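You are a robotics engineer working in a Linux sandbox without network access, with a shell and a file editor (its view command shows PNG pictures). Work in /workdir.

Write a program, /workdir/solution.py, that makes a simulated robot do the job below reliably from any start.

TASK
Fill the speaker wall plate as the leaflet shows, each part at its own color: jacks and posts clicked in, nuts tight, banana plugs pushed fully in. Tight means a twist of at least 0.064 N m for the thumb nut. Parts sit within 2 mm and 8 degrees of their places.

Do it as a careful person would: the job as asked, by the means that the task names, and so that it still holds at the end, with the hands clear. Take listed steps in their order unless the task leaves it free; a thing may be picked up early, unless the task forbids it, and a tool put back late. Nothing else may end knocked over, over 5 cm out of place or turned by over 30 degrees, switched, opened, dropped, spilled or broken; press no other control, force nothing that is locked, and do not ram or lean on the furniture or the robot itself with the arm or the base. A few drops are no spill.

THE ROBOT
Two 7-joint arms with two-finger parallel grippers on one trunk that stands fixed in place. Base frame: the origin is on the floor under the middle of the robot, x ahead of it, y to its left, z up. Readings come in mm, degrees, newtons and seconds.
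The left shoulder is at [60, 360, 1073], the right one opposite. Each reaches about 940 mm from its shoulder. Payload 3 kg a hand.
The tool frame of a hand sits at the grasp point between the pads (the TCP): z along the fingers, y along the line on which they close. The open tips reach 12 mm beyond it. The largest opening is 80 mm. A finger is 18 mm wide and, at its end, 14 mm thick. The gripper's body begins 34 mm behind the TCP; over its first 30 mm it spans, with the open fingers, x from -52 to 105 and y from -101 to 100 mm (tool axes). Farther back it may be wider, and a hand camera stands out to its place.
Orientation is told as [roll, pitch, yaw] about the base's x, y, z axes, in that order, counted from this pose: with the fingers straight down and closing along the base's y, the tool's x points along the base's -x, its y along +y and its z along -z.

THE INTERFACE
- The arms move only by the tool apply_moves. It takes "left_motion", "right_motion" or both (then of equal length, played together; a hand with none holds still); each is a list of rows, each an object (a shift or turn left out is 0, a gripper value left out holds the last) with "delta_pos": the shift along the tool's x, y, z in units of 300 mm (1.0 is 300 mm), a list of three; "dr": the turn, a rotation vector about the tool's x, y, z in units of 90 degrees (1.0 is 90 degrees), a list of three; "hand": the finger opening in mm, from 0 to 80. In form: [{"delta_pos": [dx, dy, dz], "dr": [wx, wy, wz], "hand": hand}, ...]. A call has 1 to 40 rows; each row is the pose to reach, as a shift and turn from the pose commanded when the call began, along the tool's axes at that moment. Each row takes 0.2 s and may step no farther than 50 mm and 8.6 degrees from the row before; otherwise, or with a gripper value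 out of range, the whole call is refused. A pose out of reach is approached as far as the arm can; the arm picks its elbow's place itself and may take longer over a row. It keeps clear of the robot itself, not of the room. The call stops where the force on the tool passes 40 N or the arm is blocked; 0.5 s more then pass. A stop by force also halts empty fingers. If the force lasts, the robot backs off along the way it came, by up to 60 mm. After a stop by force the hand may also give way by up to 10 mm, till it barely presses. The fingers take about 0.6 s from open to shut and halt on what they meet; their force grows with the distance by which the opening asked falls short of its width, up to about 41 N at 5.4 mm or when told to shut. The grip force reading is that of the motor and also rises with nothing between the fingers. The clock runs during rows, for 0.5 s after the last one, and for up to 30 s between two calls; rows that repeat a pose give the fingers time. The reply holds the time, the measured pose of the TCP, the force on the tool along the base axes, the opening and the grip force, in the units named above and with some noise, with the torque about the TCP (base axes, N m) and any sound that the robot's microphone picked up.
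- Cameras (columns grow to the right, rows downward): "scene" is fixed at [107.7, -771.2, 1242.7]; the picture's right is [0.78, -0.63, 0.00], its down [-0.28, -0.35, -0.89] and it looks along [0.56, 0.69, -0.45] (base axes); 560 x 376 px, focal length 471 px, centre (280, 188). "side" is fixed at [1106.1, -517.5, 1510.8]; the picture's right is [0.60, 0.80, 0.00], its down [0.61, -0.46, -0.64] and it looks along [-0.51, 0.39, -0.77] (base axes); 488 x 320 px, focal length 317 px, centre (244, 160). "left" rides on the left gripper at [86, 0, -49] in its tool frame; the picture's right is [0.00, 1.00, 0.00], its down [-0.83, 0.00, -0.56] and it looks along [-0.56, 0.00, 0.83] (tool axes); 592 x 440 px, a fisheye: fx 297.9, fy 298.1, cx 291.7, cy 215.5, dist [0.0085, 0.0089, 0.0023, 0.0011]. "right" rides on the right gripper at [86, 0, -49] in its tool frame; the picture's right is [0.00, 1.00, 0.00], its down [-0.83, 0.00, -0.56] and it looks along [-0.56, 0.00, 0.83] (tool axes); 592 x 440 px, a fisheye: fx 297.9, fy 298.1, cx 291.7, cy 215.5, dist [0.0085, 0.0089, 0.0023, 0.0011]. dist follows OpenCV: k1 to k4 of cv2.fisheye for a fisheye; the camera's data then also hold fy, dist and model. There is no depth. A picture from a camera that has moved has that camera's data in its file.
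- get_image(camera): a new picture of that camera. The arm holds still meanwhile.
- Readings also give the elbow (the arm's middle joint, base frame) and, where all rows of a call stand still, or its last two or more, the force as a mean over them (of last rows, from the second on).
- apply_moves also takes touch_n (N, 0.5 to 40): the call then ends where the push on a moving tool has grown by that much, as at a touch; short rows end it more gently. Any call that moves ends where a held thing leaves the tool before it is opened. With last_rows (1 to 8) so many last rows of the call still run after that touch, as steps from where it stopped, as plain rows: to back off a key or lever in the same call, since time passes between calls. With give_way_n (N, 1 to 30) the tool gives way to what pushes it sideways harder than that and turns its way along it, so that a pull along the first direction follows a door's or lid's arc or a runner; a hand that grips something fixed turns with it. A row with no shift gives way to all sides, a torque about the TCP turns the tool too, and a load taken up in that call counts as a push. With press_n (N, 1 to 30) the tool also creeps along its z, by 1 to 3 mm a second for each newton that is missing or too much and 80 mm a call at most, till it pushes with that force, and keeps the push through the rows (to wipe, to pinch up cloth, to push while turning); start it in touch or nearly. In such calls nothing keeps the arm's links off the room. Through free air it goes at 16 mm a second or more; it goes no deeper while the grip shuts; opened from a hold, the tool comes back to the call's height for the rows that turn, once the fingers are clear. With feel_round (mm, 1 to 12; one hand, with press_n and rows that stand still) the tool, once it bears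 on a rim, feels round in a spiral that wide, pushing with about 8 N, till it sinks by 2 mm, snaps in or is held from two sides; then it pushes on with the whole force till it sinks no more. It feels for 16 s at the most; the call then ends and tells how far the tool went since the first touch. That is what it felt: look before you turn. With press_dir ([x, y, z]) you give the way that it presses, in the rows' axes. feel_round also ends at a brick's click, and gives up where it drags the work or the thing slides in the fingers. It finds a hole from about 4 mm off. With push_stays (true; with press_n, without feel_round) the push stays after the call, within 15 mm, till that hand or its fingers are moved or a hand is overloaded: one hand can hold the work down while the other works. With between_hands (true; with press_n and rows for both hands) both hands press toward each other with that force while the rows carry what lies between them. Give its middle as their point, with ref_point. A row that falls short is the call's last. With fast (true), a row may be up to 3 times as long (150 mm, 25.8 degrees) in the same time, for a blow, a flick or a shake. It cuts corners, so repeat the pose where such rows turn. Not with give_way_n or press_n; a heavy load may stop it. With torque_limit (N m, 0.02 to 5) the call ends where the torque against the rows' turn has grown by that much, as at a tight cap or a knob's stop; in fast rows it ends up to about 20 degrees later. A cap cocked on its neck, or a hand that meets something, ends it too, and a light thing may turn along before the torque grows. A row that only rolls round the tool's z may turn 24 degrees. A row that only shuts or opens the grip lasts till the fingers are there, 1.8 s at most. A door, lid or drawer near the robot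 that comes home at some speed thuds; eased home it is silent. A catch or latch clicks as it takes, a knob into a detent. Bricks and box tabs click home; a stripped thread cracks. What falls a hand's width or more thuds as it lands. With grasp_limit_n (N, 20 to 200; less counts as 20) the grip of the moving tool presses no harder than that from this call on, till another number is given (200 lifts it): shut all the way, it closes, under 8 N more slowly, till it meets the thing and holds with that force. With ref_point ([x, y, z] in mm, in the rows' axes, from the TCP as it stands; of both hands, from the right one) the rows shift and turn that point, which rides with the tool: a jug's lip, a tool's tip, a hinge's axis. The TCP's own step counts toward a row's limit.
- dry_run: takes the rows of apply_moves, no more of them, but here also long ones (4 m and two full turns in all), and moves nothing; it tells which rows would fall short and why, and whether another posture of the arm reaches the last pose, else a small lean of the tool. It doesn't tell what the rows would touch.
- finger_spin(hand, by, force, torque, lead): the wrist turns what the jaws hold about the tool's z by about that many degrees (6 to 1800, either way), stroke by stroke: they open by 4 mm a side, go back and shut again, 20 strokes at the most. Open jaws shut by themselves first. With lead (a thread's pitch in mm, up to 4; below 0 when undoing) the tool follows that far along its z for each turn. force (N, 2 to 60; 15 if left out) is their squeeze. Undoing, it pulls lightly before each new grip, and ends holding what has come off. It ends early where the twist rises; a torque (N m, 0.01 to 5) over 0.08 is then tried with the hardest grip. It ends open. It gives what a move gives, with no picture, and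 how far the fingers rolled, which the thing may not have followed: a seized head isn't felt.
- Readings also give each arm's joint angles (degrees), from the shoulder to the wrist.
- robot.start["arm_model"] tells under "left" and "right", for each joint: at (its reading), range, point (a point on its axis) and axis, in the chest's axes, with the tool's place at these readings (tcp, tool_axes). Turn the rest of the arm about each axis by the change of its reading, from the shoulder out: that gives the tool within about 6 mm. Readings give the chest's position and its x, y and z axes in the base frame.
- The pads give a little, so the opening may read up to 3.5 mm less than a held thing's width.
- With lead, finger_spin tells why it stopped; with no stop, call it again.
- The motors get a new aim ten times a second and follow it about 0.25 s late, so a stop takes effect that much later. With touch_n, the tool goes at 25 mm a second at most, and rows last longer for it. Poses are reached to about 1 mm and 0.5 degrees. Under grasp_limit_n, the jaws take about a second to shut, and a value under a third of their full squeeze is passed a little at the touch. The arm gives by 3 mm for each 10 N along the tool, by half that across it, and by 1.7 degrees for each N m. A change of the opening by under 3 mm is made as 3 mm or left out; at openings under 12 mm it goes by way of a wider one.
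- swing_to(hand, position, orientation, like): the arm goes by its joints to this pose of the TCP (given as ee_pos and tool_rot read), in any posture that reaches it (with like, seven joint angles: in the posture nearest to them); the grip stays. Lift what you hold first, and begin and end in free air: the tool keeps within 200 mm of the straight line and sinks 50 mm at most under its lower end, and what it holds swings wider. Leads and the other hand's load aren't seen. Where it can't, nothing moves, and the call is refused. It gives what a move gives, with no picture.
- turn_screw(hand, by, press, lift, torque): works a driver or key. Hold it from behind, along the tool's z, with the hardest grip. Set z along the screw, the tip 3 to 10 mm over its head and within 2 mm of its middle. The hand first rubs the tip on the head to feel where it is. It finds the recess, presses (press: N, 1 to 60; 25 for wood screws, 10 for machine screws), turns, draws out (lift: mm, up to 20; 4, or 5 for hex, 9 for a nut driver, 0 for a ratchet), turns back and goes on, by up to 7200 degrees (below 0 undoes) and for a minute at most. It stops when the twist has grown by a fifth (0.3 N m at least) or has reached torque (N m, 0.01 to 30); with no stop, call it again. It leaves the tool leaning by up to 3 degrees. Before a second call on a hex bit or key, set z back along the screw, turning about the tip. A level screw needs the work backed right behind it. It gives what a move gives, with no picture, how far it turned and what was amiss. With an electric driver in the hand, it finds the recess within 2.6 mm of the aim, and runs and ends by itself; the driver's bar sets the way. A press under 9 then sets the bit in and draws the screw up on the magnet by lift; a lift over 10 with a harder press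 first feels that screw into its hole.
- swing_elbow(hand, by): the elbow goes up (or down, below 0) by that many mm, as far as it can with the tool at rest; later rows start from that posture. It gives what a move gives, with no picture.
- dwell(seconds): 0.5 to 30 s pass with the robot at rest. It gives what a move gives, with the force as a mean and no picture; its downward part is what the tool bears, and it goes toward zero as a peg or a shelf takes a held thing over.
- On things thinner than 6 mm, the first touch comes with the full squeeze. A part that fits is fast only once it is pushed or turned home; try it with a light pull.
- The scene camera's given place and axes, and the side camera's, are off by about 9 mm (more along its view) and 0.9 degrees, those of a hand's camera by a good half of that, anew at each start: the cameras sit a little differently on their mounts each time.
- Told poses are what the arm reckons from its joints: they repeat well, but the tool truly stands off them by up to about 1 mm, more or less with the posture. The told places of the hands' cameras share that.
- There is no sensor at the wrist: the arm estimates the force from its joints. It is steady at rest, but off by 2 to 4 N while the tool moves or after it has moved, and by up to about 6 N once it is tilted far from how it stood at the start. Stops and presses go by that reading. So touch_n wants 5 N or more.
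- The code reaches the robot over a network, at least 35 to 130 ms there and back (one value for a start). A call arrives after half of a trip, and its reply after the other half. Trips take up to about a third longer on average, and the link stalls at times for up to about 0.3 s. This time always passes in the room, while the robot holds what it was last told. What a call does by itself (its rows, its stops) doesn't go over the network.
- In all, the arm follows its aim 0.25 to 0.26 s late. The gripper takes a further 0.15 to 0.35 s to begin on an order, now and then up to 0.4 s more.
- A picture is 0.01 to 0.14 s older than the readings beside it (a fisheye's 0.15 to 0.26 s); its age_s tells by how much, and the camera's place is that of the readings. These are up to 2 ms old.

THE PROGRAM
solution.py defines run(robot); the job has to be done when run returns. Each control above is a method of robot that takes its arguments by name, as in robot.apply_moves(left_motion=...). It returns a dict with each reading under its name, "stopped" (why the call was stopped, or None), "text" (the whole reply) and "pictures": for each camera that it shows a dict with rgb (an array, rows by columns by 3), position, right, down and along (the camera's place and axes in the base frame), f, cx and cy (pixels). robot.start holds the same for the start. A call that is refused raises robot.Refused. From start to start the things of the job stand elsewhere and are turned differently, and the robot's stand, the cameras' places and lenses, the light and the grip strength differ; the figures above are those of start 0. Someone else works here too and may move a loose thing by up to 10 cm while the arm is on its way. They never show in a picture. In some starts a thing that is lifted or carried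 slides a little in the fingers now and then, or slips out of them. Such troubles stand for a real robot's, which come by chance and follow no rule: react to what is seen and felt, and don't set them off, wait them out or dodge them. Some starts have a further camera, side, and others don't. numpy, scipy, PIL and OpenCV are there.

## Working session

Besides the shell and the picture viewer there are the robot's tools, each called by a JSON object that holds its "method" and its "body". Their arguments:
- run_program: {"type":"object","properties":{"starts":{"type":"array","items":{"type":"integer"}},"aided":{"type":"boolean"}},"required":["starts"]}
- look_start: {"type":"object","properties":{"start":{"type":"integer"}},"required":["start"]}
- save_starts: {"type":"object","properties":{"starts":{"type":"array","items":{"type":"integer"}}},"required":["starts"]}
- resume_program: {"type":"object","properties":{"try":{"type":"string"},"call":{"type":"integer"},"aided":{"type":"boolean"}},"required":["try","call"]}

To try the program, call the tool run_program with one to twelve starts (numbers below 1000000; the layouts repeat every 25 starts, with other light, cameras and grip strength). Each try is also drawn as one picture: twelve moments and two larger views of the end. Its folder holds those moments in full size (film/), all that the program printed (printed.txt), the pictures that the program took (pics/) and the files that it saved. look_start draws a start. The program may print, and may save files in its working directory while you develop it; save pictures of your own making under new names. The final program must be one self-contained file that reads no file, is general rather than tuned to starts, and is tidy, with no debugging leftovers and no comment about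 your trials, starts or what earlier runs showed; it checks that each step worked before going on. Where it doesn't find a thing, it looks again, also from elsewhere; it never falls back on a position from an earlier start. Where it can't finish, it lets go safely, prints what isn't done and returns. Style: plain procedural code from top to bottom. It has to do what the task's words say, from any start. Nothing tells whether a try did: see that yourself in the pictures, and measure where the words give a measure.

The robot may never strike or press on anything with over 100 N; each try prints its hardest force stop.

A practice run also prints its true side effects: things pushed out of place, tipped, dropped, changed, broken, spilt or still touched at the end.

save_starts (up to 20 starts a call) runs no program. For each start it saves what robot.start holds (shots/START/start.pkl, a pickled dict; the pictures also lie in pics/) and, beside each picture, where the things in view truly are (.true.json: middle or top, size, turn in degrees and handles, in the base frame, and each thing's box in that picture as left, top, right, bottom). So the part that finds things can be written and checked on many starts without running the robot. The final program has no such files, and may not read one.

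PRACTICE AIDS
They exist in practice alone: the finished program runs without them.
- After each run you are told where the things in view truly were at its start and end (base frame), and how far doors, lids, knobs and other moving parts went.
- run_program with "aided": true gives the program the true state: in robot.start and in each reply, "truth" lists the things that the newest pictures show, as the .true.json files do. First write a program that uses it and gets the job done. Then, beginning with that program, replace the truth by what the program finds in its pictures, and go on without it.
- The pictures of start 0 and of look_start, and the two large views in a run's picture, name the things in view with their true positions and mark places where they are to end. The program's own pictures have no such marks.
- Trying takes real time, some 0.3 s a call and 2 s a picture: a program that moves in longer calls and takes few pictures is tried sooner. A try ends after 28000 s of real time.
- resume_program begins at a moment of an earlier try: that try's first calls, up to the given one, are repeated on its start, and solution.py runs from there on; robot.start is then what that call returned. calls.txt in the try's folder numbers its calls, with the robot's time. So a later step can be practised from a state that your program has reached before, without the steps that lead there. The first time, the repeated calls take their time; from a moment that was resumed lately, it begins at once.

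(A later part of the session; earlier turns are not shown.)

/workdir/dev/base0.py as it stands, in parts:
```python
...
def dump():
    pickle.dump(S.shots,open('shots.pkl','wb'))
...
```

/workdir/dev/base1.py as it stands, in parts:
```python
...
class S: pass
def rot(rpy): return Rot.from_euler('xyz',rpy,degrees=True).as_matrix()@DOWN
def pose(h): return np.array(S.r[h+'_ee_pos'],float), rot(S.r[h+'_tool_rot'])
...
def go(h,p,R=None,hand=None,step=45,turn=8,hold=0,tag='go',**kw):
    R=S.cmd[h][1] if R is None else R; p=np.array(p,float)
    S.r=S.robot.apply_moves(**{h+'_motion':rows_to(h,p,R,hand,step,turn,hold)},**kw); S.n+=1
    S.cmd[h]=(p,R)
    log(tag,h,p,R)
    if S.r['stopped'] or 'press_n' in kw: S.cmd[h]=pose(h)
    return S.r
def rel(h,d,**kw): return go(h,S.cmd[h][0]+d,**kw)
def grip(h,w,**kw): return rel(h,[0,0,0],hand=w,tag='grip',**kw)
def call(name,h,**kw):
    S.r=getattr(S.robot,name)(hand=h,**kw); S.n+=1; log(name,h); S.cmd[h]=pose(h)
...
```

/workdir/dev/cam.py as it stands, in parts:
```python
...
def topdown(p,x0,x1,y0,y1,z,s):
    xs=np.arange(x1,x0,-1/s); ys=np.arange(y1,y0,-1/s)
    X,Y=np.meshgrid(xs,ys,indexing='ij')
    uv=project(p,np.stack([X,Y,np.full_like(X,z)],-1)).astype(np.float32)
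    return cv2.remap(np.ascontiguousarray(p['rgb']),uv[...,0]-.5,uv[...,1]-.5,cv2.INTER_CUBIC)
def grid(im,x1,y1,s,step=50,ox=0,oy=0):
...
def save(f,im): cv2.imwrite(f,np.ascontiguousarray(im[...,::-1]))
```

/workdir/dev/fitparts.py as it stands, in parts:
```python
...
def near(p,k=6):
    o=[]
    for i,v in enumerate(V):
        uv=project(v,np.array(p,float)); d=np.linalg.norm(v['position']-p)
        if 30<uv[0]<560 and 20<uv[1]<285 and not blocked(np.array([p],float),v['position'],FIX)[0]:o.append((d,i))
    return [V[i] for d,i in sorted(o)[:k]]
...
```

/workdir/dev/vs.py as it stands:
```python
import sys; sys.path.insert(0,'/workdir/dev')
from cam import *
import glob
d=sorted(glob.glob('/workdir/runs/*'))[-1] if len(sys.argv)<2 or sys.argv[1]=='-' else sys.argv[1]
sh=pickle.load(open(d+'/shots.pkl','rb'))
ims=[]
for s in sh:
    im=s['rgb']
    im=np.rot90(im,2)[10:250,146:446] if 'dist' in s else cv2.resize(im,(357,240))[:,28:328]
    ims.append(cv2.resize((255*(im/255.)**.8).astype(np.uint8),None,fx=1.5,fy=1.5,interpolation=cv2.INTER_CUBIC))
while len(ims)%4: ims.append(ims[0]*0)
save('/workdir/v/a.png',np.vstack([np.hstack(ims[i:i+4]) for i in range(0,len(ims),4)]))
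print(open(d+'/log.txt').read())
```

```bash
cd /workdir; cat runs/008_start22/calls.txt | cut -c1-200 | head -60; cat runs/008_start22/printed.txt | tail -20; python3 -c "
import json
for c in ('scene',):
    t=json.load(open('shots/22/pics/'+[f for f in __import__('os').listdir('shots/22/pics') if f.endswith(c+'.true.json')][0]))
    print(json.dumps(t)[:3500])
"; ls shots/22/pics pics
```

```text
1 1.9 s apply_moves
2 4.7 s apply_moves
3 6.2 s apply_moves
4 8.5 s apply_moves
5 9.5 s apply_moves
6 11.6 s apply_moves
7 12.5 s apply_moves
8 28.2 s apply_moves
9 29.4 s apply_moves
10 30.3 s apply_moves
11 30.4 s get_image
12 32.3 s apply_moves
13 33.7 s apply_moves
14 34.8 s apply_moves
15 35.8 s apply_moves
16 36.5 s apply_moves
17 38.6 s apply_moves
18 38.7 s get_image
19 39.6 s apply_moves
20 51.6 s apply_moves
21 51.7 s get_image
22 52.8 s apply_moves
23 53.8 s apply_moves
24 53.8 s get_image
25 56.1 s apply_moves
26 58.6 s apply_moves
27 60.2 s apply_moves
28 61.1 s apply_moves
29 62.9 s apply_moves
30 62.9 s get_image
31 63.7 s apply_moves
32 65.3 s apply_moves
33 65.3 s get_image
34 120.1 s finger_spin
35 120.1 s get_image
36 169.8 s finger_spin
37 170.7 s apply_moves
38 170.8 s get_image
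39 172.1 s apply_moves
40 172.9 s apply_moves
41 173.6 s apply_moves
42 174.3 s apply_moves
43 175.1 s apply_moves
44 175.8 s apply_moves
45 176.6 s apply_moves
46 177.3 s apply_moves
47 178.1 s apply_moves
48 178.8 s apply_moves
49 179.6 s apply_moves
50 180.3 s apply_moves
51 181.0 s apply_moves
52 181.8 s apply_moves
53 182.5 s apply_moves
54 183.3 s apply_moves
55 184.0 s apply_moves
56 184.8 s apply_moves
57 185.5 s apply_moves
58 186.2 s apply_moves
59 187.0 s apply_moves
60 187.7 s apply_moves
{"time_s": 0.0, "things": [{"name": "insulating bushing", "centre": [567.0, -68.0, 747.0], "size": [21.0, 21.0, 14.0], "yaw": -163.0, "tilt": 0, "foot_top_z": [740.0, 754.0], "box": [249, 202, 259, 211]}, {"name": "banana plug", "centre": [710.0, -463.0, 767.0], "size": [13.0, 13.0, 51.0], "yaw": -90.0, "tilt": 0, "foot_top_z": [741.0, 792.0], "box": [440, 253, 450, 274]}, {"name": "insulating bushing", "centre": [564.0, 4.0, 747.0], "size": [21.0, 21.0, 14.0], "yaw": 175.0, "tilt": 0, "foot_top_z": [740.0, 754.0], "box": [233, 191, 243, 200]}, {"name": "banana plug", "centre": [710.0, -371.0, 767.0], "size": [13.0, 13.0, 51.0], "yaw": -90.0, "tilt": 0, "foot_top_z": [741.0, 792.0], "box": [400, 230, 409, 248]}, {"name": "insulating bushing", "centre": [508.0, 40.0, 747.0], "size": [21.0, 21.0, 14.0], "yaw": 159.0, "tilt": 0, "foot_top_z": [740.0, 754.0], "box": [204, 190, 214, 199]}, {"name": "banana plug", "centre": [710.0, -509.0, 767.0], "size": [13.0, 13.0, 51.0], "yaw": -90.0, "tilt": 0, "foot_top_z": [741.0, 792.0], "box": [463, 267, 474, 288]}, {"name": "insulating bushing", "centre": [816.0, 40.0, 747.0], "size": [21.0, 21.0, 14.0], "yaw": -178.0, "tilt": 0, "foot_top_z": [740.0, 754.0], "box": [315, 167, 324, 174]}, {"name": "banana plug", "centre": [710.0, -417.0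, 767.0], "size": [13.0, 13.0, 51.0], "yaw": -90.0, "tilt": 0, "foot_top_z": [741.0, 792.0], "box": [419, 241, 429, 260]}, {"name": "binding post", "centre": [675.0, 37.0, 762.0], "size": [17.0, 17.0, 45.0], "yaw": -90.0, "tilt": 0, "foot_top_z": [740.0, 785.0], "box": [269, 167, 277, 177]}, {"name": "thumb nut", "centre": [512.0, -320.0, 748.0], "size": [17.0, 17.0, 17.0], "yaw": 2.0, "tilt": 0, "foot_top_z": [740.0, 757.0], "box": [289, 262, 300, 277]}, {"name": "binding post", "centre": [675.0, 129.0, 762.0], "size": [17.0, 17.0, 45.0], "yaw": -90.0, "tilt": 0, "foot_top_z": [740.0, 785.0], "box": [252, 156, 259, 166]}, {"name": "thumb nut", "centre": [594.0, -532.0, 748.0], "size": [17.0, 17.0, 17.0], "yaw": -78.0, "tilt": 0, "foot_top_z": [740.0, 757.0], "box": [416, 316, 431, 334]}, {"name": "binding post", "centre": [715.0, -21.0, 749.0], "size": [17.0, 17.0, 45.0], "yaw": -123.0, "tilt": 90, "foot_top_z": [740.0, 757.0], "box": [296, 180, 303, 189]}, {"name": "thumb nut", "centre": [516.0, -240.0, 748.0], "size": [17.0, 17.0, 17.0], "yaw": -178.0, "tilt": 0, "foot_top_z": [740.0, 757.0], "box": [268, 242, 278, 254]}, {"name": "binding post", "centre": [675.0, 83.0, 762.0], "size": [17.0, 17.0, 45.0], "yaw": -90.0, "tilt": 0, "foot_top_z": [740.0, 785.0], "box": [260, 161, 268, 171]}, {"name": "thumb nut", "centre": [558.0, -376.0, 748.0], "size": [17.0, 17.0, 17.0], "yaw": 110.0, "tilt": 0, "foot_top_z": [740.0, 757.0], "box": [331, 271, 343, 286]}]}
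pics:

shots/22/pics:
000_left.json
000_left.png
000_left.true.json
000_right.json
000_right.png
000_right.true.json
000_scene.json
000_scene.png
000_scene.true.json
000_side.json
000_side.png
000_side.true.json
```

View /workdir/runs/008_start22/film.png

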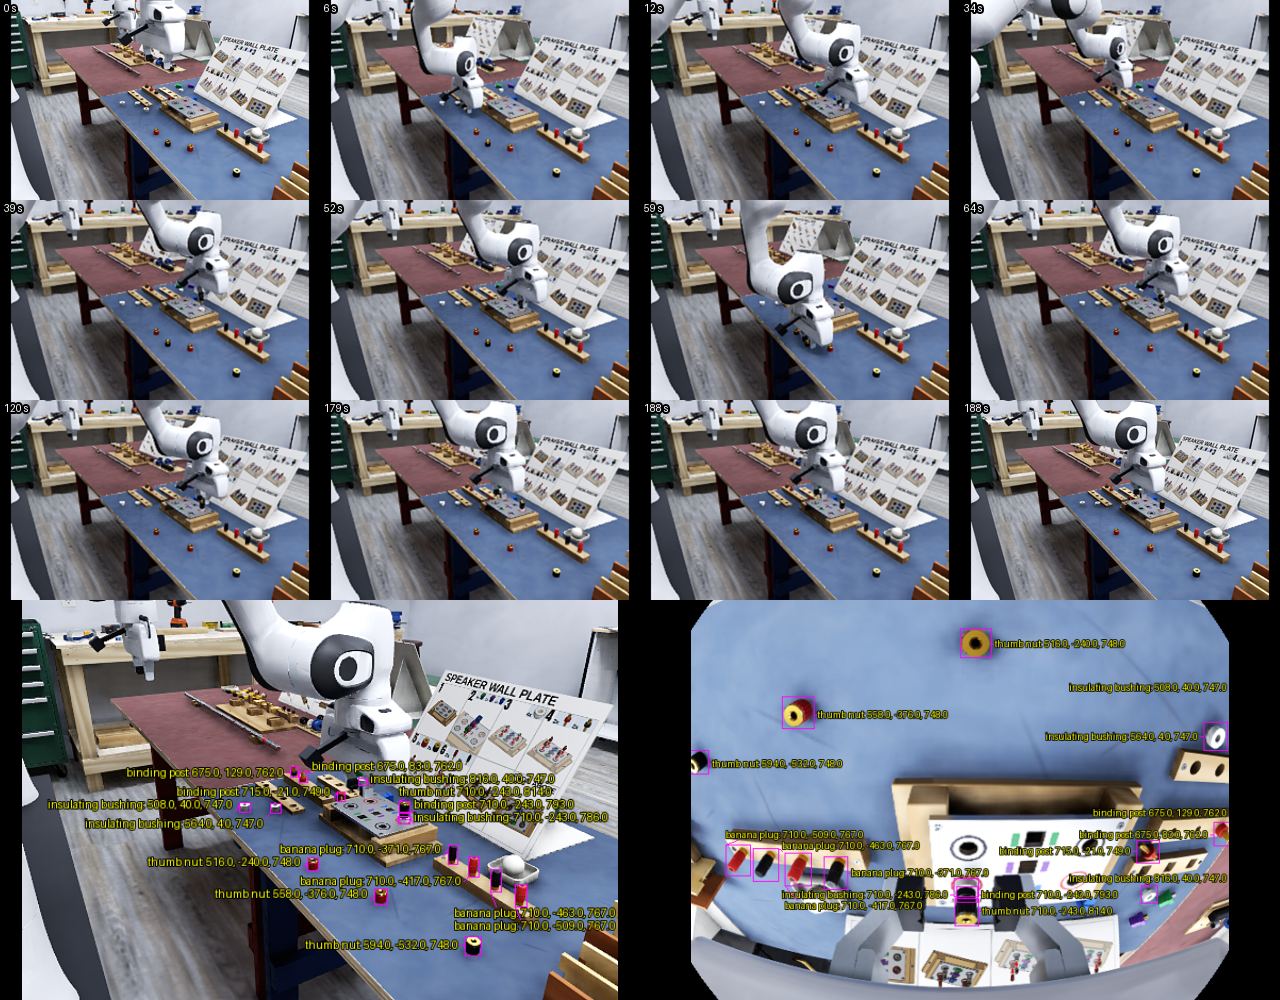

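```bash
cd /workdir; cat >> dev/base1.py <<'EOF'
def truth(h,near,r=40):
    q=S.robot.get_image(camera=h); S.n+=1
    p=dict(q['pictures'][h]); p['cam']=h
    p['last']={k:v for k,v in S.r.items() if k not in('pictures','text','truth')}
    S.shots.append(p); pickle.dump(S.shots,open('shots.pkl','wb'))
    t=q.get('truth')
    if isinstance(t,dict): t=t.get('things',t)
    try:
        for k in t:
            if np.hypot(*(np.array(k['centre'][:2])-near[:2]))<r: print('   T',{a:b for a,b in k.items() if a not in('box','size')},file=S.f,flush=True)
    except Exception as e: print('   T?',str(t)[:600],file=S.f,flush=True)
EOF
cat > dev/e6.py <<'EOF'
def run(robot):
    S.robot=robot; S.r=robot.apply_moves(right_motion=[{}]); S.shots=[]; S.n=0; S.t0=time.time(); S.f=open('log.txt','w')
    S.cmd={h:pose(h) for h in('left','right')}
    L,R='left','right'; D=rot([0,0,0])
    H=np.array([686+24,-190-52.5,784.5])
    truth(R,H)
    go(R,S.cmd[R][0]+[0,0,-15],step=1.5,touch_n=30,tag='push'); truth(R,H)
    go(R,[711,-241.5,815],D); 
    for k in range(4): rel(R,[0,0,1.5],hold=2,tag='pull')
    truth(R,H)
    go(R,[711,-241.5,815]); go(R,S.cmd[R][0]+[0,0,-10],step=1.5,touch_n=20,tag='push');
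    grip(R,26); go(R,H+[0,0,70],D,hold=1); S.cmd[R]=pose(R)[0],D; truth(R,H)
    N=np.array([512,-320,740.])
    go(R,N+[0,0,110],D,hand=30); go(R,N+[0,0,15],step=20,hold=1); grip(R,0,grasp_limit_n=20); rel(R,[0,0,90]); go(R,H+[0,0,65],hold=1)
    go(R,H+[0,0,50]); go(R,H+[0,0,28],step=2,touch_n=6,tag='touch'); truth(R,H)
    rel(R,[0,0,0],hold=2,press_n=8,feel_round=3,tag='feel'); truth(R,H)
    call('finger_spin',R,by=360,force=15,torque=.08,lead=1.0); truth(R,H)
    z=min(pose(R)[0][2],824.); go(R,[H[0],H[1],z],D)
    for k in range(5):
        call('finger_spin',R,by=360,force=15,torque=.08,lead=1.0); truth(R,H)
        if 'twist' in S.r['text']: break
    print(S.r['text'],file=S.f)
    go(R,H+[0,0,90],D,hold=1,hand=26); truth(R,H)
    G=np.array([710,-371,740.])
    go(R,G+[0,0,110],D,hand=26); go(R,G+[0,0,50],step=20,hold=1); grip(R,0,grasp_limit_n=200); rel(R,[0,0,30],step=10); rel(R,[0,0,70]); go(R,H+[0,0,95],hold=1); truth(R,H)
    go(R,H+[0,0,50],step=2,touch_n=6,tag='touch'); truth(R,H)
    go(R,H+[0,0,40],step=2,touch_n=15,tag='touch'); truth(R,H)
    go(R,H+[0,0,40],step=2,touch_n=15,tag='touch'); truth(R,H)
    grip(R,26); rel(R,[0,0,40]); truth(R,H)
EOF
cat dev/base1.py dev/e6.py > solution.py; grep -o "stopped in row.*" runs/008_start22/log.txt | cut -c1-600
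```

```text
stopped in row 3 (right hand): it sank and bears again, or is held from two sides; the commanded pose is now the measured one']
stopped in row 3 (right hand): it sank and bears again, or is held from two sides; the commanded pose is now the measured one']
stopped in row 5 (right hand): the force on the tool changed by as much as was asked; the commanded pose now lies on the row's line, as far along as the tool got"]
```

{"method": "resume_program", "body": {"try": "008_start22", "call": 21, "aided": true}}

```text
start 22: the program ran to its end; ended at 283 s after 56 calls; force stops 0; side effects: none; picture: runs/009_start22/film.png
truly, at the start (base frame, mm): insulating bushing middle [567.0, -68.0, 747.0], turned -163.0 degrees; banana plug middle [710.0, -463.0, 767.0], turned -90.0 degrees; insulating bushing middle [564.0, 4.0, 747.0], turned 175.0 degrees; banana plug middle [710.0, -371.0, 767.0], turned -90.0 degrees; insulating bushing middle [508.0, 40.0, 747.0], turned 159.0 degrees; banana plug middle [710.0, -509.0, 767.0], turned -90.0 degrees; insulating bushing middle [816.0, 40.0, 747.0], turned -178.0 degrees; banana plug middle [710.0, -417.0, 767.0], turned -90.0 degrees; binding post middle [675.0, 37.0, 762.0], turned -90.0 degrees; thumb nut middle [512.0, -320.0, 748.0], turned 2.0 degrees; binding post middle [675.0, 129.0, 762.0], turned -90.0 degrees; thumb nut middle [594.0, -532.0, 748.0], turned -78.0 degrees; binding post middle [715.0, -21.0, 749.0], turned -123.0 degrees; thumb nut middle [516.0, -240.0, 748.0], turned -178.0 degrees; binding post middle [675.0, 83.0, 762.0], turned -90.0 degrees; thumb nut middle [558.0, -376.0, 748.0], turned 110.0 degrees
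truly, at the end (base frame, mm): insulating bushing middle [709.0, -242.0, 786.0], turned 0.0 degrees; banana plug middle [710.0, -463.0, 767.0], turned -90.0 degrees; insulating bushing middle [564.0, 4.0, 747.0], turned 175.0 degrees; banana plug middle [710.0, -242.0, 828.0], turned -90.0 degrees; insulating bushing middle [508.0, 40.0, 747.0], turned 159.0 degrees; banana plug middle [710.0, -509.0, 767.0], turned -90.0 degrees; insulating bushing middle [816.0, 40.0, 747.0], turned -178.0 degrees; banana plug middle [710.0, -417.0, 767.0], turned -90.0 degrees; binding post middle [709.0, -242.0, 793.0], turned 69.0 degrees; thumb nut middle [709.0, -242.0, 813.0], turned 0.0 degrees; binding post middle [675.0, 129.0, 762.0], turned -90.0 degrees; thumb nut middle [594.0, -532.0, 748.0], turned -78.0 degrees; binding post middle [715.0, -21.0, 749.0], turned -123.0 degrees; thumb nut middle [516.0, -240.0, 748.0], turned -178.0 degrees; binding post middle [675.0, 83.0, 762.0], turned -90.0 degrees; thumb nut middle [558.0, -376.0, 748.0], turned 110.0 degrees
```

```bash
cd /workdir; python3 dev/vs.py | cut -c1-330 | sed -e "s/the force on the tool changed.*//" 
```

```text
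   T {'name': 'insulating bushing', 'centre': [709.0, -241.0, 786.0], 'yaw': -150.0, 'tilt': 1, 'foot_top_z': [778.0, 793.0]}
   T {'name': 'binding post', 'centre': [709.0, -241.0, 794.0], 'yaw': -90.0, 'tilt': 1, 'foot_top_z': [771.0, 816.0]}
2 push r [ 713.2 -240.4  814. ] err [ 1.5  0.2 14.4] [ 0.2 -0.2 -0.1] F [-7.9, -2.6, 27.2] Tz -0.05 o 8.2 38.7 t 55.3 rt 9 
   T {'name': 'insulating bushing', 'centre': [711.0, -241.0, 786.0], 'yaw': -150.0, 'tilt': 1, 'foot_top_z': [778.0, 793.0]}
   T {'name': 'binding post', 'centre': [711.0, -241.0, 793.0], 'yaw': -90.0, 'tilt': 1, 'foot_top_z': [771.0, 816.0]}
4 go r [ 711.7 -242.   814.2] err [ 0.7 -0.5 -0.8] [-0.2  0.1 -0.3] F [1.3, 2.2, 0.1] Tz -0.05 o 8.2 39.1 t 56.1 rt 14 
5 pull r [ 711.5 -241.8  815.7] err [ 0.5 -0.3 -0.8] [-0.1  0.1 -0.3] F [0.1, 1.7, -0.7] Tz -0.07 o 8.2 38.8 t 57.2 rt 18 
6 pull r [ 711.7 -241.8  817.2] err [ 0.7 -0.3 -0.8] [-0.1  0.1 -0.3] F [-0.2, 0.8, -1.5] Tz -0.09 o 8.2 39.4 t 58.4 rt 21 
7 pull r [ 711.5 -241.9  818.6] err [ 0.5 -0.4 -0.9] [-0.1  0.1 -0.3] F [-0.6, 0.0, -0.7] Tz -0.06 o 8.2 38.7 t 59.5 rt 23 
8 pull r [ 711.5 -242.1  820.5] err [ 0.5 -0.6 -0.5] [-0.1  0.1 -0.3] F [0.1, 2.0, -0.6] Tz -0.06 o 8.2 39.3 t 60.6 rt 26 
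   T {'name': 'insulating bushing', 'centre': [709.0, -242.0, 786.0], 'yaw': -150.0, 'tilt': 0, 'foot_top_z': [778.0, 793.0]}
   T {'name': 'binding post', 'centre': [709.0, -242.0, 800.0], 'yaw': -90.0, 'tilt': 1, 'foot_top_z': [777.0, 822.0]}
10 go r [ 711.7 -241.8  814.8] err [ 0.7 -0.3 -0.2] [-0.2  0.1 -0.3] F [1.4, -0.6, -0.3] Tz -0.09 o 8.2 39.1 t 61.4 rt 29 
11 push r [ 712.5 -241.4  814.2] err [1.5 0.1 9.2] [-0.1 -0.2 -0.3] F [-3.0, -1.8, 17.4] Tz -0.09 o 8.2 39.0 t 63.4 rt 35 
12 grip r [ 712.6 -241.2  813.1] err [1.6 0.3 8.1] [-0.1 -0.3 -0.3] F [1.3, 0.2, -0.2] Tz -0.05 o 26.2 0.0 t 65.0 rt 39 
13 go r [ 710.4 -242.4  853.6] err [ 0.4  0.1 -0.9] [ 0.1  0.2 -0.3] F [-0.1, -0.2, -0.1] Tz -0.01 o 26.2 0.1 t 66.1 rt 40 
   T {'name': 'insulating bushing', 'centre': [711.0, -242.0, 786.0], 'yaw': -150.0, 'tilt': 0, 'foot_top_z': [778.0, 793.0]}
   T {'name': 'binding post', 'centre': [710.0, -241.0, 793.0], 'yaw': -90.0, 'tilt': 0, 'foot_top_z': [771.0, 816.0]}
15 go r [ 511.6 -320.4  850. ] err [-0.4 -0.4  0. ] [ 0.2 -0.1 -0.2] F [0.5, -0.5, -0.6] Tz -0.06 o 30.2 0.1 t 67.7 rt 43 
16 go r [ 511.5 -319.7  755.3] err [-0.5  0.3  0.3] [ 0.1  0.2 -0.3] F [0.8, 0.1, 0.0] Tz 0.01 o 30.2 0.0 t 69.5 rt 45 
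17 grip r [ 511.3 -319.6  755.2] err [-0.7  0.4  0.2] [ 0.1  0.2 -0.3] F [1.1, 0.2, 0.0] Tz 0.01 o 17.2 19.1 t 71.0 rt 48 
18 go r [ 512.5 -319.9  845.3] err [0.5 0.1 0.3] [ 0.1  0.2 -0.3] F [1.9, 0.0, -1.3] Tz -0.02 o 17.2 19.0 t 71.9 rt 50 
19 go r [ 709.8 -242.7  849.6] err [-0.2 -0.2  0.1] [ 0.1  0.2 -0.3] F [-0.5, 0.9, -0.1] Tz 0.05 o 17.2 19.0 t 73.7 rt 54 
20 go r [ 710.2 -242.6  835.4] err [ 0.2 -0.1  0.9] [ 0.1  0.2 -0.3] F [0.3, -0.1, 0.6] Tz 0.02 o 17.2 19.2 t 74.4 rt 55 
21 touch r [ 710.7 -242.1  830.3] err [ 0.7  0.4 17.8] [ 0.1  0.2 -0.2] F [0.8, -0.5, -0.3] Tz 0.0 o 17.2 18.9 t 76.2 rt 60 ["stopped in row 6 (right hand): 
   T {'name': 'insulating bushing', 'centre': [711.0, -242.0, 786.0], 'yaw': -150.0, 'tilt': 0, 'foot_top_z': [778.0, 793.0]}
   T {'name': 'binding post', 'centre': [711.0, -242.0, 793.0], 'yaw': -90.0, 'tilt': 0, 'foot_top_z': [771.0, 816.0]}
   T {'name': 'thumb nut', 'centre': [711.0, -242.0, 823.0], 'yaw': 2.0, 'tilt': 0, 'foot_top_z': [815.0, 832.0]}
23 feel r [ 708.1 -244.1  819.4] err [ -2.6  -2.  -10.9] [ 0.4 -0.7 -0.2] F [5.2, 4.6, 6.8] Tz 0.1 o 17.2 18.4 t 94.0 rt 121 ['the right tool went since the first touch: [-2.2, -1.7, -0.6]']
   T {'name': 'insulating bushing', 'centre': [709.0, -243.0, 786.0], 'yaw': -144.0, 'tilt': 1, 'foot_top_z': [778.0, 793.0]}
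   T {'name': 'binding post', 'centre': [709.0, -244.0, 793.0], 'yaw': -80.0, 'tilt': 1, 'foot_top_z': [771.0, 816.0]}
   T {'name': 'thumb nut', 'centre': [709.0, -244.0, 814.0], 'yaw': 1.0, 'tilt': 1, 'foot_top_z': [805.0, 822.0]}
25 finger_spin r [ 709.  -243.   819.4]  F [0.1, 0.0, 0.5] Tz 0.06 o 28.1 0.0 t 122.1 rt 179 ['fingers rolled: 360.0', 'strokes: 4']
   T {'name': 'insulating bushing', 'centre': [709.0, -243.0, 786.0], 'yaw': -150.0, 'tilt': 0, 'foot_top_z': [778.0, 793.0]}
   T {'name': 'binding post', 'centre': [709.0, -243.0, 793.0], 'yaw': 35.0, 'tilt': 0, 'foot_top_z': [771.0, 816.0]}
   T {'name': 'thumb nut', 'centre': [709.0, -243.0, 813.0], 'yaw': 0.0, 'tilt': 0, 'foot_top_z': [805.0, 822.0]}
27 go r [ 710.2 -242.4  819.7] err [0.2 0.1 0.3] [ 0.  -0.1  0. ] F [0.6, 0.8, -0.4] Tz 0.09 o 28.1 0.1 t 122.9 rt 181 
28 finger_spin r [ 709.9 -242.5  819.9]  F [0.3, 0.5, -1.0] Tz -0.01 o 28.1 0.0 t 151.8 rt 239 ['fingers rolled: 360.0', 'strokes: 4']
   T {'name': 'insulating bushing', 'centre': [710.0, -242.0, 786.0], 'yaw': -174.0, 'tilt': 0, 'foot_top_z': [778.0, 793.0]}
   T {'name': 'binding post', 'centre': [710.0, -243.0, 793.0], 'yaw': 42.0, 'tilt': 0, 'foot_top_z': [771.0, 816.0]}
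   T {'name': 'thumb nut', 'centre': [710.0, -243.0, 813.0], 'yaw': 0.0, 'tilt': 0, 'foot_top_z': [805.0, 822.0]}
30 finger_spin r [ 710.1 -241.7  819.5]  F [0.2, 1.3, -0.3] Tz 0.2 o 28.1 0.1 t 180.1 rt 287 ['fingers rolled: 360.0', 'strokes: 4']
   T {'name': 'insulating bushing', 'centre': [710.0, -242.0, 786.0], 'yaw': 136.0, 'tilt': 0, 'foot_top_z': [778.0, 793.0]}
   T {'name': 'binding post', 'centre': [710.0, -242.0, 793.0], 'yaw': 43.0, 'tilt': 0, 'foot_top_z': [771.0, 816.0]}
   T {'name': 'thumb nut', 'centre': [710.0, -242.0, 813.0], 'yaw': 0.0, 'tilt': 0, 'foot_top_z': [805.0, 822.0]}
32 finger_spin r [ 709.  -241.   819.7]  F [0.9, 0.1, -0.1] Tz -0.01 o 28.1 0.0 t 208.6 rt 348 ['fingers rolled: 360.0', 'strokes: 4']
   T {'name': 'insulating bushing', 'centre': [710.0, -242.0, 786.0], 'yaw': 78.0, 'tilt': 0, 'foot_top_z': [778.0, 793.0]}
   T {'name': 'binding post', 'centre': [711.0, -242.0, 793.0], 'yaw': 49.0, 'tilt': 0, 'foot_top_z': [771.0, 816.0]}
   T {'name': 'thumb nut', 'centre': [711.0, -242.0, 813.0], 'yaw': -1.0, 'tilt': 0, 'foot_top_z': [805.0, 822.0]}
34 finger_spin r [ 709.6 -242.   820.6]  F [0.9, 0.7, -0.9] Tz -0.06 o 28.1 0.0 t 237.2 rt 412 ['fingers rolled: 360.0', 'strokes: 4']
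   T {'name': 'insulating bushing', 'centre': [709.0, -242.0, 786.0], 'yaw': 30.0, 'tilt': 0, 'foot_top_z': [778.0, 793.0]}
   T {'name': 'binding post', 'centre': [709.0, -242.0, 793.0], 'yaw': 59.0, 'tilt': 0, 'foot_top_z': [771.0, 816.0]}
   T {'name': 'thumb nut', 'centre': [709.0, -242.0, 813.0], 'yaw': 0.0, 'tilt': 0, 'foot_top_z': [805.0, 822.0]}
36 finger_spin r [ 708.8 -242.3  820.7]  F [0.1, -0.1, -0.1] Tz 0.04 o 28.1 0.2 t 265.1 rt 474 ['fingers rolled: 360.0', 'strokes: 4']
   T {'name': 'insulating bushing', 'centre': [709.0, -243.0, 786.0], 'yaw': -1.0, 'tilt': 0, 'foot_top_z': [778.0, 793.0]}
   T {'name': 'binding post', 'centre': [709.0, -242.0, 793.0], 'yaw': 68.0, 'tilt': 0, 'foot_top_z': [771.0, 816.0]}
   T {'name': 'thumb nut', 'centre': [709.0, -242.0, 813.0], 'yaw': -1.0, 'tilt': 0, 'foot_top_z': [805.0, 822.0]}
clock: 265.1
left_ee_pos: [399.7, 350.1, 999.8]
left_tool_rot: [0.0, 0.0, 0.1]
left_contact_force: [-0.6, 0.6, 1.6]
left_mean force: [-0.54, 0.43, 1.51]
left_torque: [-0.23, -0.2, -0.21]
left_opening: 80.0
left_grasp_force: 0.0
left_joint angles: [3.3, -32.2, -1.7, 161.2, -1.1, 51.0, 2.6]
left_elbow: [-38.1, 368.0, 1384.0]
right_ee_pos: [708.8, -242.3, 820.7]
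right_tool_rot: [-0.4, 1.4, -1.2]
right_contact_force: [0.1, -0.1, -0.1]
right_mean force: [0.05, -0.1, 0.07]
right_torque: [0.0, 0.01, 0.04]
right_opening: 28.1
right_grasp_force: 0.2
right_joint angles: [9.4, 39.0, 1.0, 100.1, -1.1, 42.2, 12.2]
right_elbow: [318.8, -316.1, 1266.0]
chest position: [-0.0, 0.0, 1073.0]
chest axes: [[1.0, 0.0, 0.0], [0.0, 1.0, 0.0], [0.0, 0.0, 1.0]]
fingers rolled: 360.0
strokes: 4
38 go r [ 709.6 -242.5  874.4] err [-0.4  0.  -0.1] [ 0.3 -0.1  0.1] F [1.1, -0.2, -0.3] Tz 0.04 o 25.2 0.2 t 266.4 rt 477 
   T {'name': 'insulating bushing', 'centre': [709.0, -243.0, 786.0], 'yaw': -1.0, 'tilt': 0, 'foot_top_z': [778.0, 793.0]}
   T {'name': 'binding post', 'centre': [709.0, -242.0, 793.0], 'yaw': 68.0, 'tilt': 0, 'foot_top_z': [771.0, 816.0]}
   T {'name': 'thumb nut', 'centre': [709.0, -242.0, 813.0], 'yaw': -1.0, 'tilt': 0, 'foot_top_z': [805.0, 822.0]}
40 go r [ 710.3 -369.9  849.5] err [ 0.3  1.1 -0.5] [ 0.4 -0.1  0.3] F [0.6, 0.1, 0.6] Tz -0.06 o 25.2 0.0 t 267.6 rt 481 
41 go r [ 710.2 -370.9  789.9] err [ 0.2  0.1 -0.1] [ 0.2 -0.1  0.2] F [0.4, 0.1, 0.9] Tz -0.02 o 25.2 0.0 t 268.9 rt 482 
42 grip r [ 710.2 -370.8  789.9] err [ 0.2  0.2 -0.1] [ 0.2 -0.1  0.2] F [0.6, 0.1, 0.5] Tz -0.03 o 11.8 39.2 t 270.1 rt 484 
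43 go r [ 710.5 -370.8  819.7] err [ 0.5  0.2 -0.3] [ 0.2 -0.1  0.2] F [1.2, 0.1, -0.8] Tz -0.03 o 11.8 39.2 t 271.2 rt 487 
44 go r [ 710.4 -370.9  889.5] err [ 0.4  0.1 -0.5] [0.2 0.  0.2] F [1.1, -0.8, -0.3] Tz 0.05 o 11.8 39.4 t 272.1 rt 489 
45 go r [ 709.8 -242.3  879.3] err [-0.2  0.2 -0.2] [ 0.2 -0.1  0.2] F [0.3, 0.1, 0.4] Tz -0.06 o 11.8 39.0 t 273.5 rt 492 
   T {'name': 'insulating bushing', 'centre': [709.0, -243.0, 786.0], 'yaw': -1.0, 'tilt': 0, 'foot_top_z': [778.0, 793.0]}
   T {'name': 'banana plug', 'centre': [709.0, -242.0, 856.0], 'yaw': -90.0, 'tilt': 0, 'foot_top_z': [831.0, 882.0]}
   T {'name': 'binding post', 'centre': [709.0, -242.0, 793.0], 'yaw': 68.0, 'tilt': 0, 'foot_top_z': [771.0, 816.0]}
   T {'name': 'thumb nut', 'centre': [709.0, -242.0, 813.0], 'yaw': -1.0, 'tilt': 0, 'foot_top_z': [805.0, 822.0]}
47 touch r [ 710.1 -242.   851.2] err [ 0.1  0.5 16.7] [ 0.2 -0.1  0.2] F [0.0, 1.2, -0.9] Tz 0.0 o 11.8 39.0 t 277.8 rt 503 ["stopped in row 18 (right hand): 
   T {'name': 'insulating bushing', 'centre': [710.0, -242.0, 786.0], 'yaw': -1.0, 'tilt': 0, 'foot_top_z': [778.0, 793.0]}
   T {'name': 'banana plug', 'centre': [710.0, -242.0, 828.0], 'yaw': -90.0, 'tilt': 0, 'foot_top_z': [803.0, 854.0]}
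   T {'name': 'binding post', 'centre': [709.0, -242.0, 793.0], 'yaw': 69.0, 'tilt': 0, 'foot_top_z': [771.0, 816.0]}
   T {'name': 'thumb nut', 'centre': [709.0, -242.0, 813.0], 'yaw': -1.0, 'tilt': 0, 'foot_top_z': [805.0, 822.0]}
49 touch r [ 711.4 -242.4  851.2] err [ 1.4  0.1 26.7] [0. 0. 0.] F [0.5, -0.6, 3.2] Tz 0.08 o 11.8 38.9 t 279.6 rt 508 ["stopped in row 6 (right hand): 
   T {'name': 'insulating bushing', 'centre': [710.0, -242.0, 786.0], 'yaw': -1.0, 'tilt': 0, 'foot_top_z': [778.0, 793.0]}
   T {'name': 'banana plug', 'centre': [711.0, -242.0, 828.0], 'yaw': -90.0, 'tilt': 1, 'foot_top_z': [802.0, 854.0]}
   T {'name': 'binding post', 'centre': [710.0, -242.0, 793.0], 'yaw': 69.0, 'tilt': 0, 'foot_top_z': [771.0, 816.0]}
   T {'name': 'thumb nut', 'centre': [710.0, -242.0, 813.0], 'yaw': 0.0, 'tilt': 0, 'foot_top_z': [804.0, 821.0]}
51 touch r [ 710.5 -242.2  851.5] err [ 0.5  0.3 27. ] [-0.1 -0.4 -0. ] F [1.1, -0.8, 2.7] Tz 0.06 o 11.8 39.7 t 281.4 rt 517 ["stopped in row 6 (right hand): 
   T {'name': 'insulating bushing', 'centre': [709.0, -242.0, 786.0], 'yaw': -1.0, 'tilt': 0, 'foot_top_z': [778.0, 793.0]}
   T {'name': 'banana plug', 'centre': [710.0, -242.0, 828.0], 'yaw': -90.0, 'tilt': 1, 'foot_top_z': [802.0, 854.0]}
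   T {'name': 'binding post', 'centre': [709.0, -242.0, 793.0], 'yaw': 69.0, 'tilt': 0, 'foot_top_z': [771.0, 816.0]}
   T {'name': 'thumb nut', 'centre': [709.0, -242.0, 813.0], 'yaw': 0.0, 'tilt': 0, 'foot_top_z': [805.0, 822.0]}
53 grip r [ 709.8 -242.1  850.5] err [-0.7  0.1 -1. ] [0.3 0.4 0. ] F [1.3, 1.1, -0.4] Tz -0.01 o 25.6 0.1 t 282.6 rt 521 
54 go r [ 710.1 -242.6  889.9] err [-0.4 -0.4 -1.6] [0.3 0.4 0. ] F [0.5, 0.6, -1.2] Tz -0.04 o 25.6 0.1 t 283.4 rt 522 
   T {'name': 'insulating bushing', 'centre': [709.0, -242.0, 786.0], 'yaw': 0.0, 'tilt': 0, 'foot_top_z': [778.0, 793.0]}
   T {'name': 'banana plug', 'centre': [710.0, -242.0, 828.0], 'yaw': -90.0, 'tilt': 0, 'foot_top_z': [803.0, 854.0]}
   T {'name': 'binding post', 'centre': [709.0, -242.0, 793.0], 'yaw': 69.0, 'tilt': 0, 'foot_top_z': [771.0, 816.0]}
   T {'name': 'thumb nut', 'centre': [709.0, -242.0, 813.0], 'yaw': 0.0, 'tilt': 0, 'foot_top_z': [805.0, 822.0]}
```

View /workdir/v/a.png

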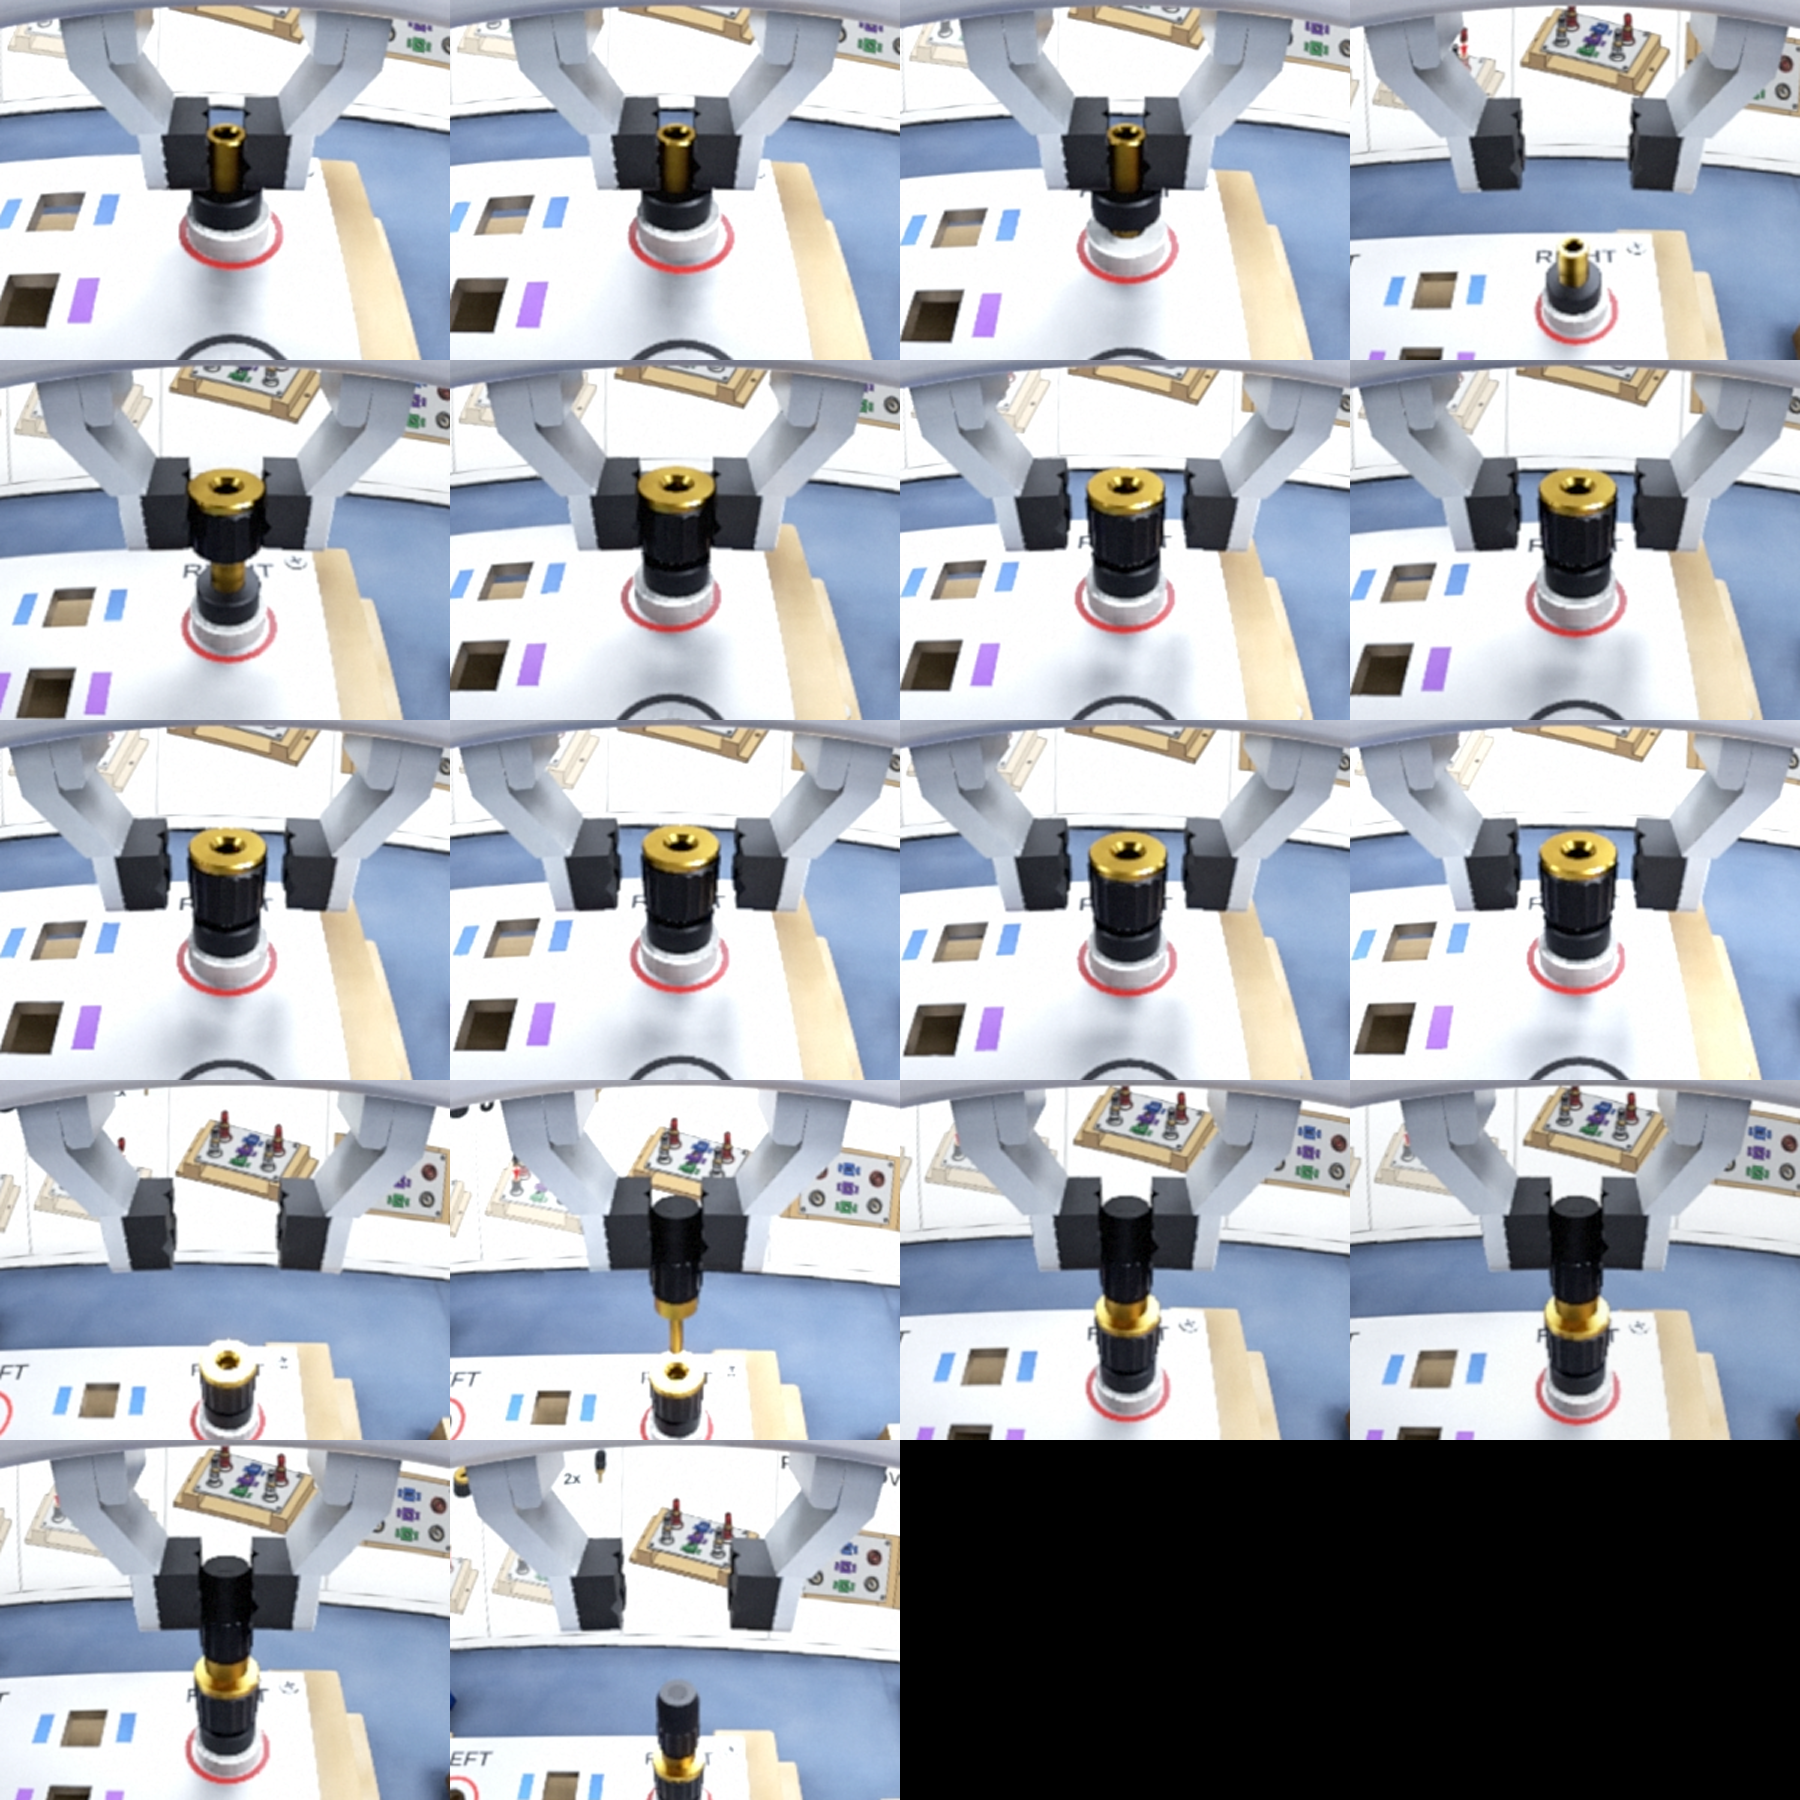

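```bash
cd /workdir; cat > dev/t1.py <<'EOF'
import sys; sys.path.insert(0,'/workdir/dev')
from cam import *
st=pickle.load(open('shots/22/start.pkl','rb'))
sh=pickle.load(open('runs/008_start22/shots.pkl','rb'))
ims=[grid(topdown(p,450,950,-320,200,755,1.6),950,200,1.6,50) for p in (st['pictures']['left'],sh[0],sh[-1],st['pictures']['side'])]
save('v/a.png',np.vstack([np.hstack(ims[:2]),np.hstack(ims[2:])]))
EOF
python3 dev/t1.py
```

```text
(no output)
```

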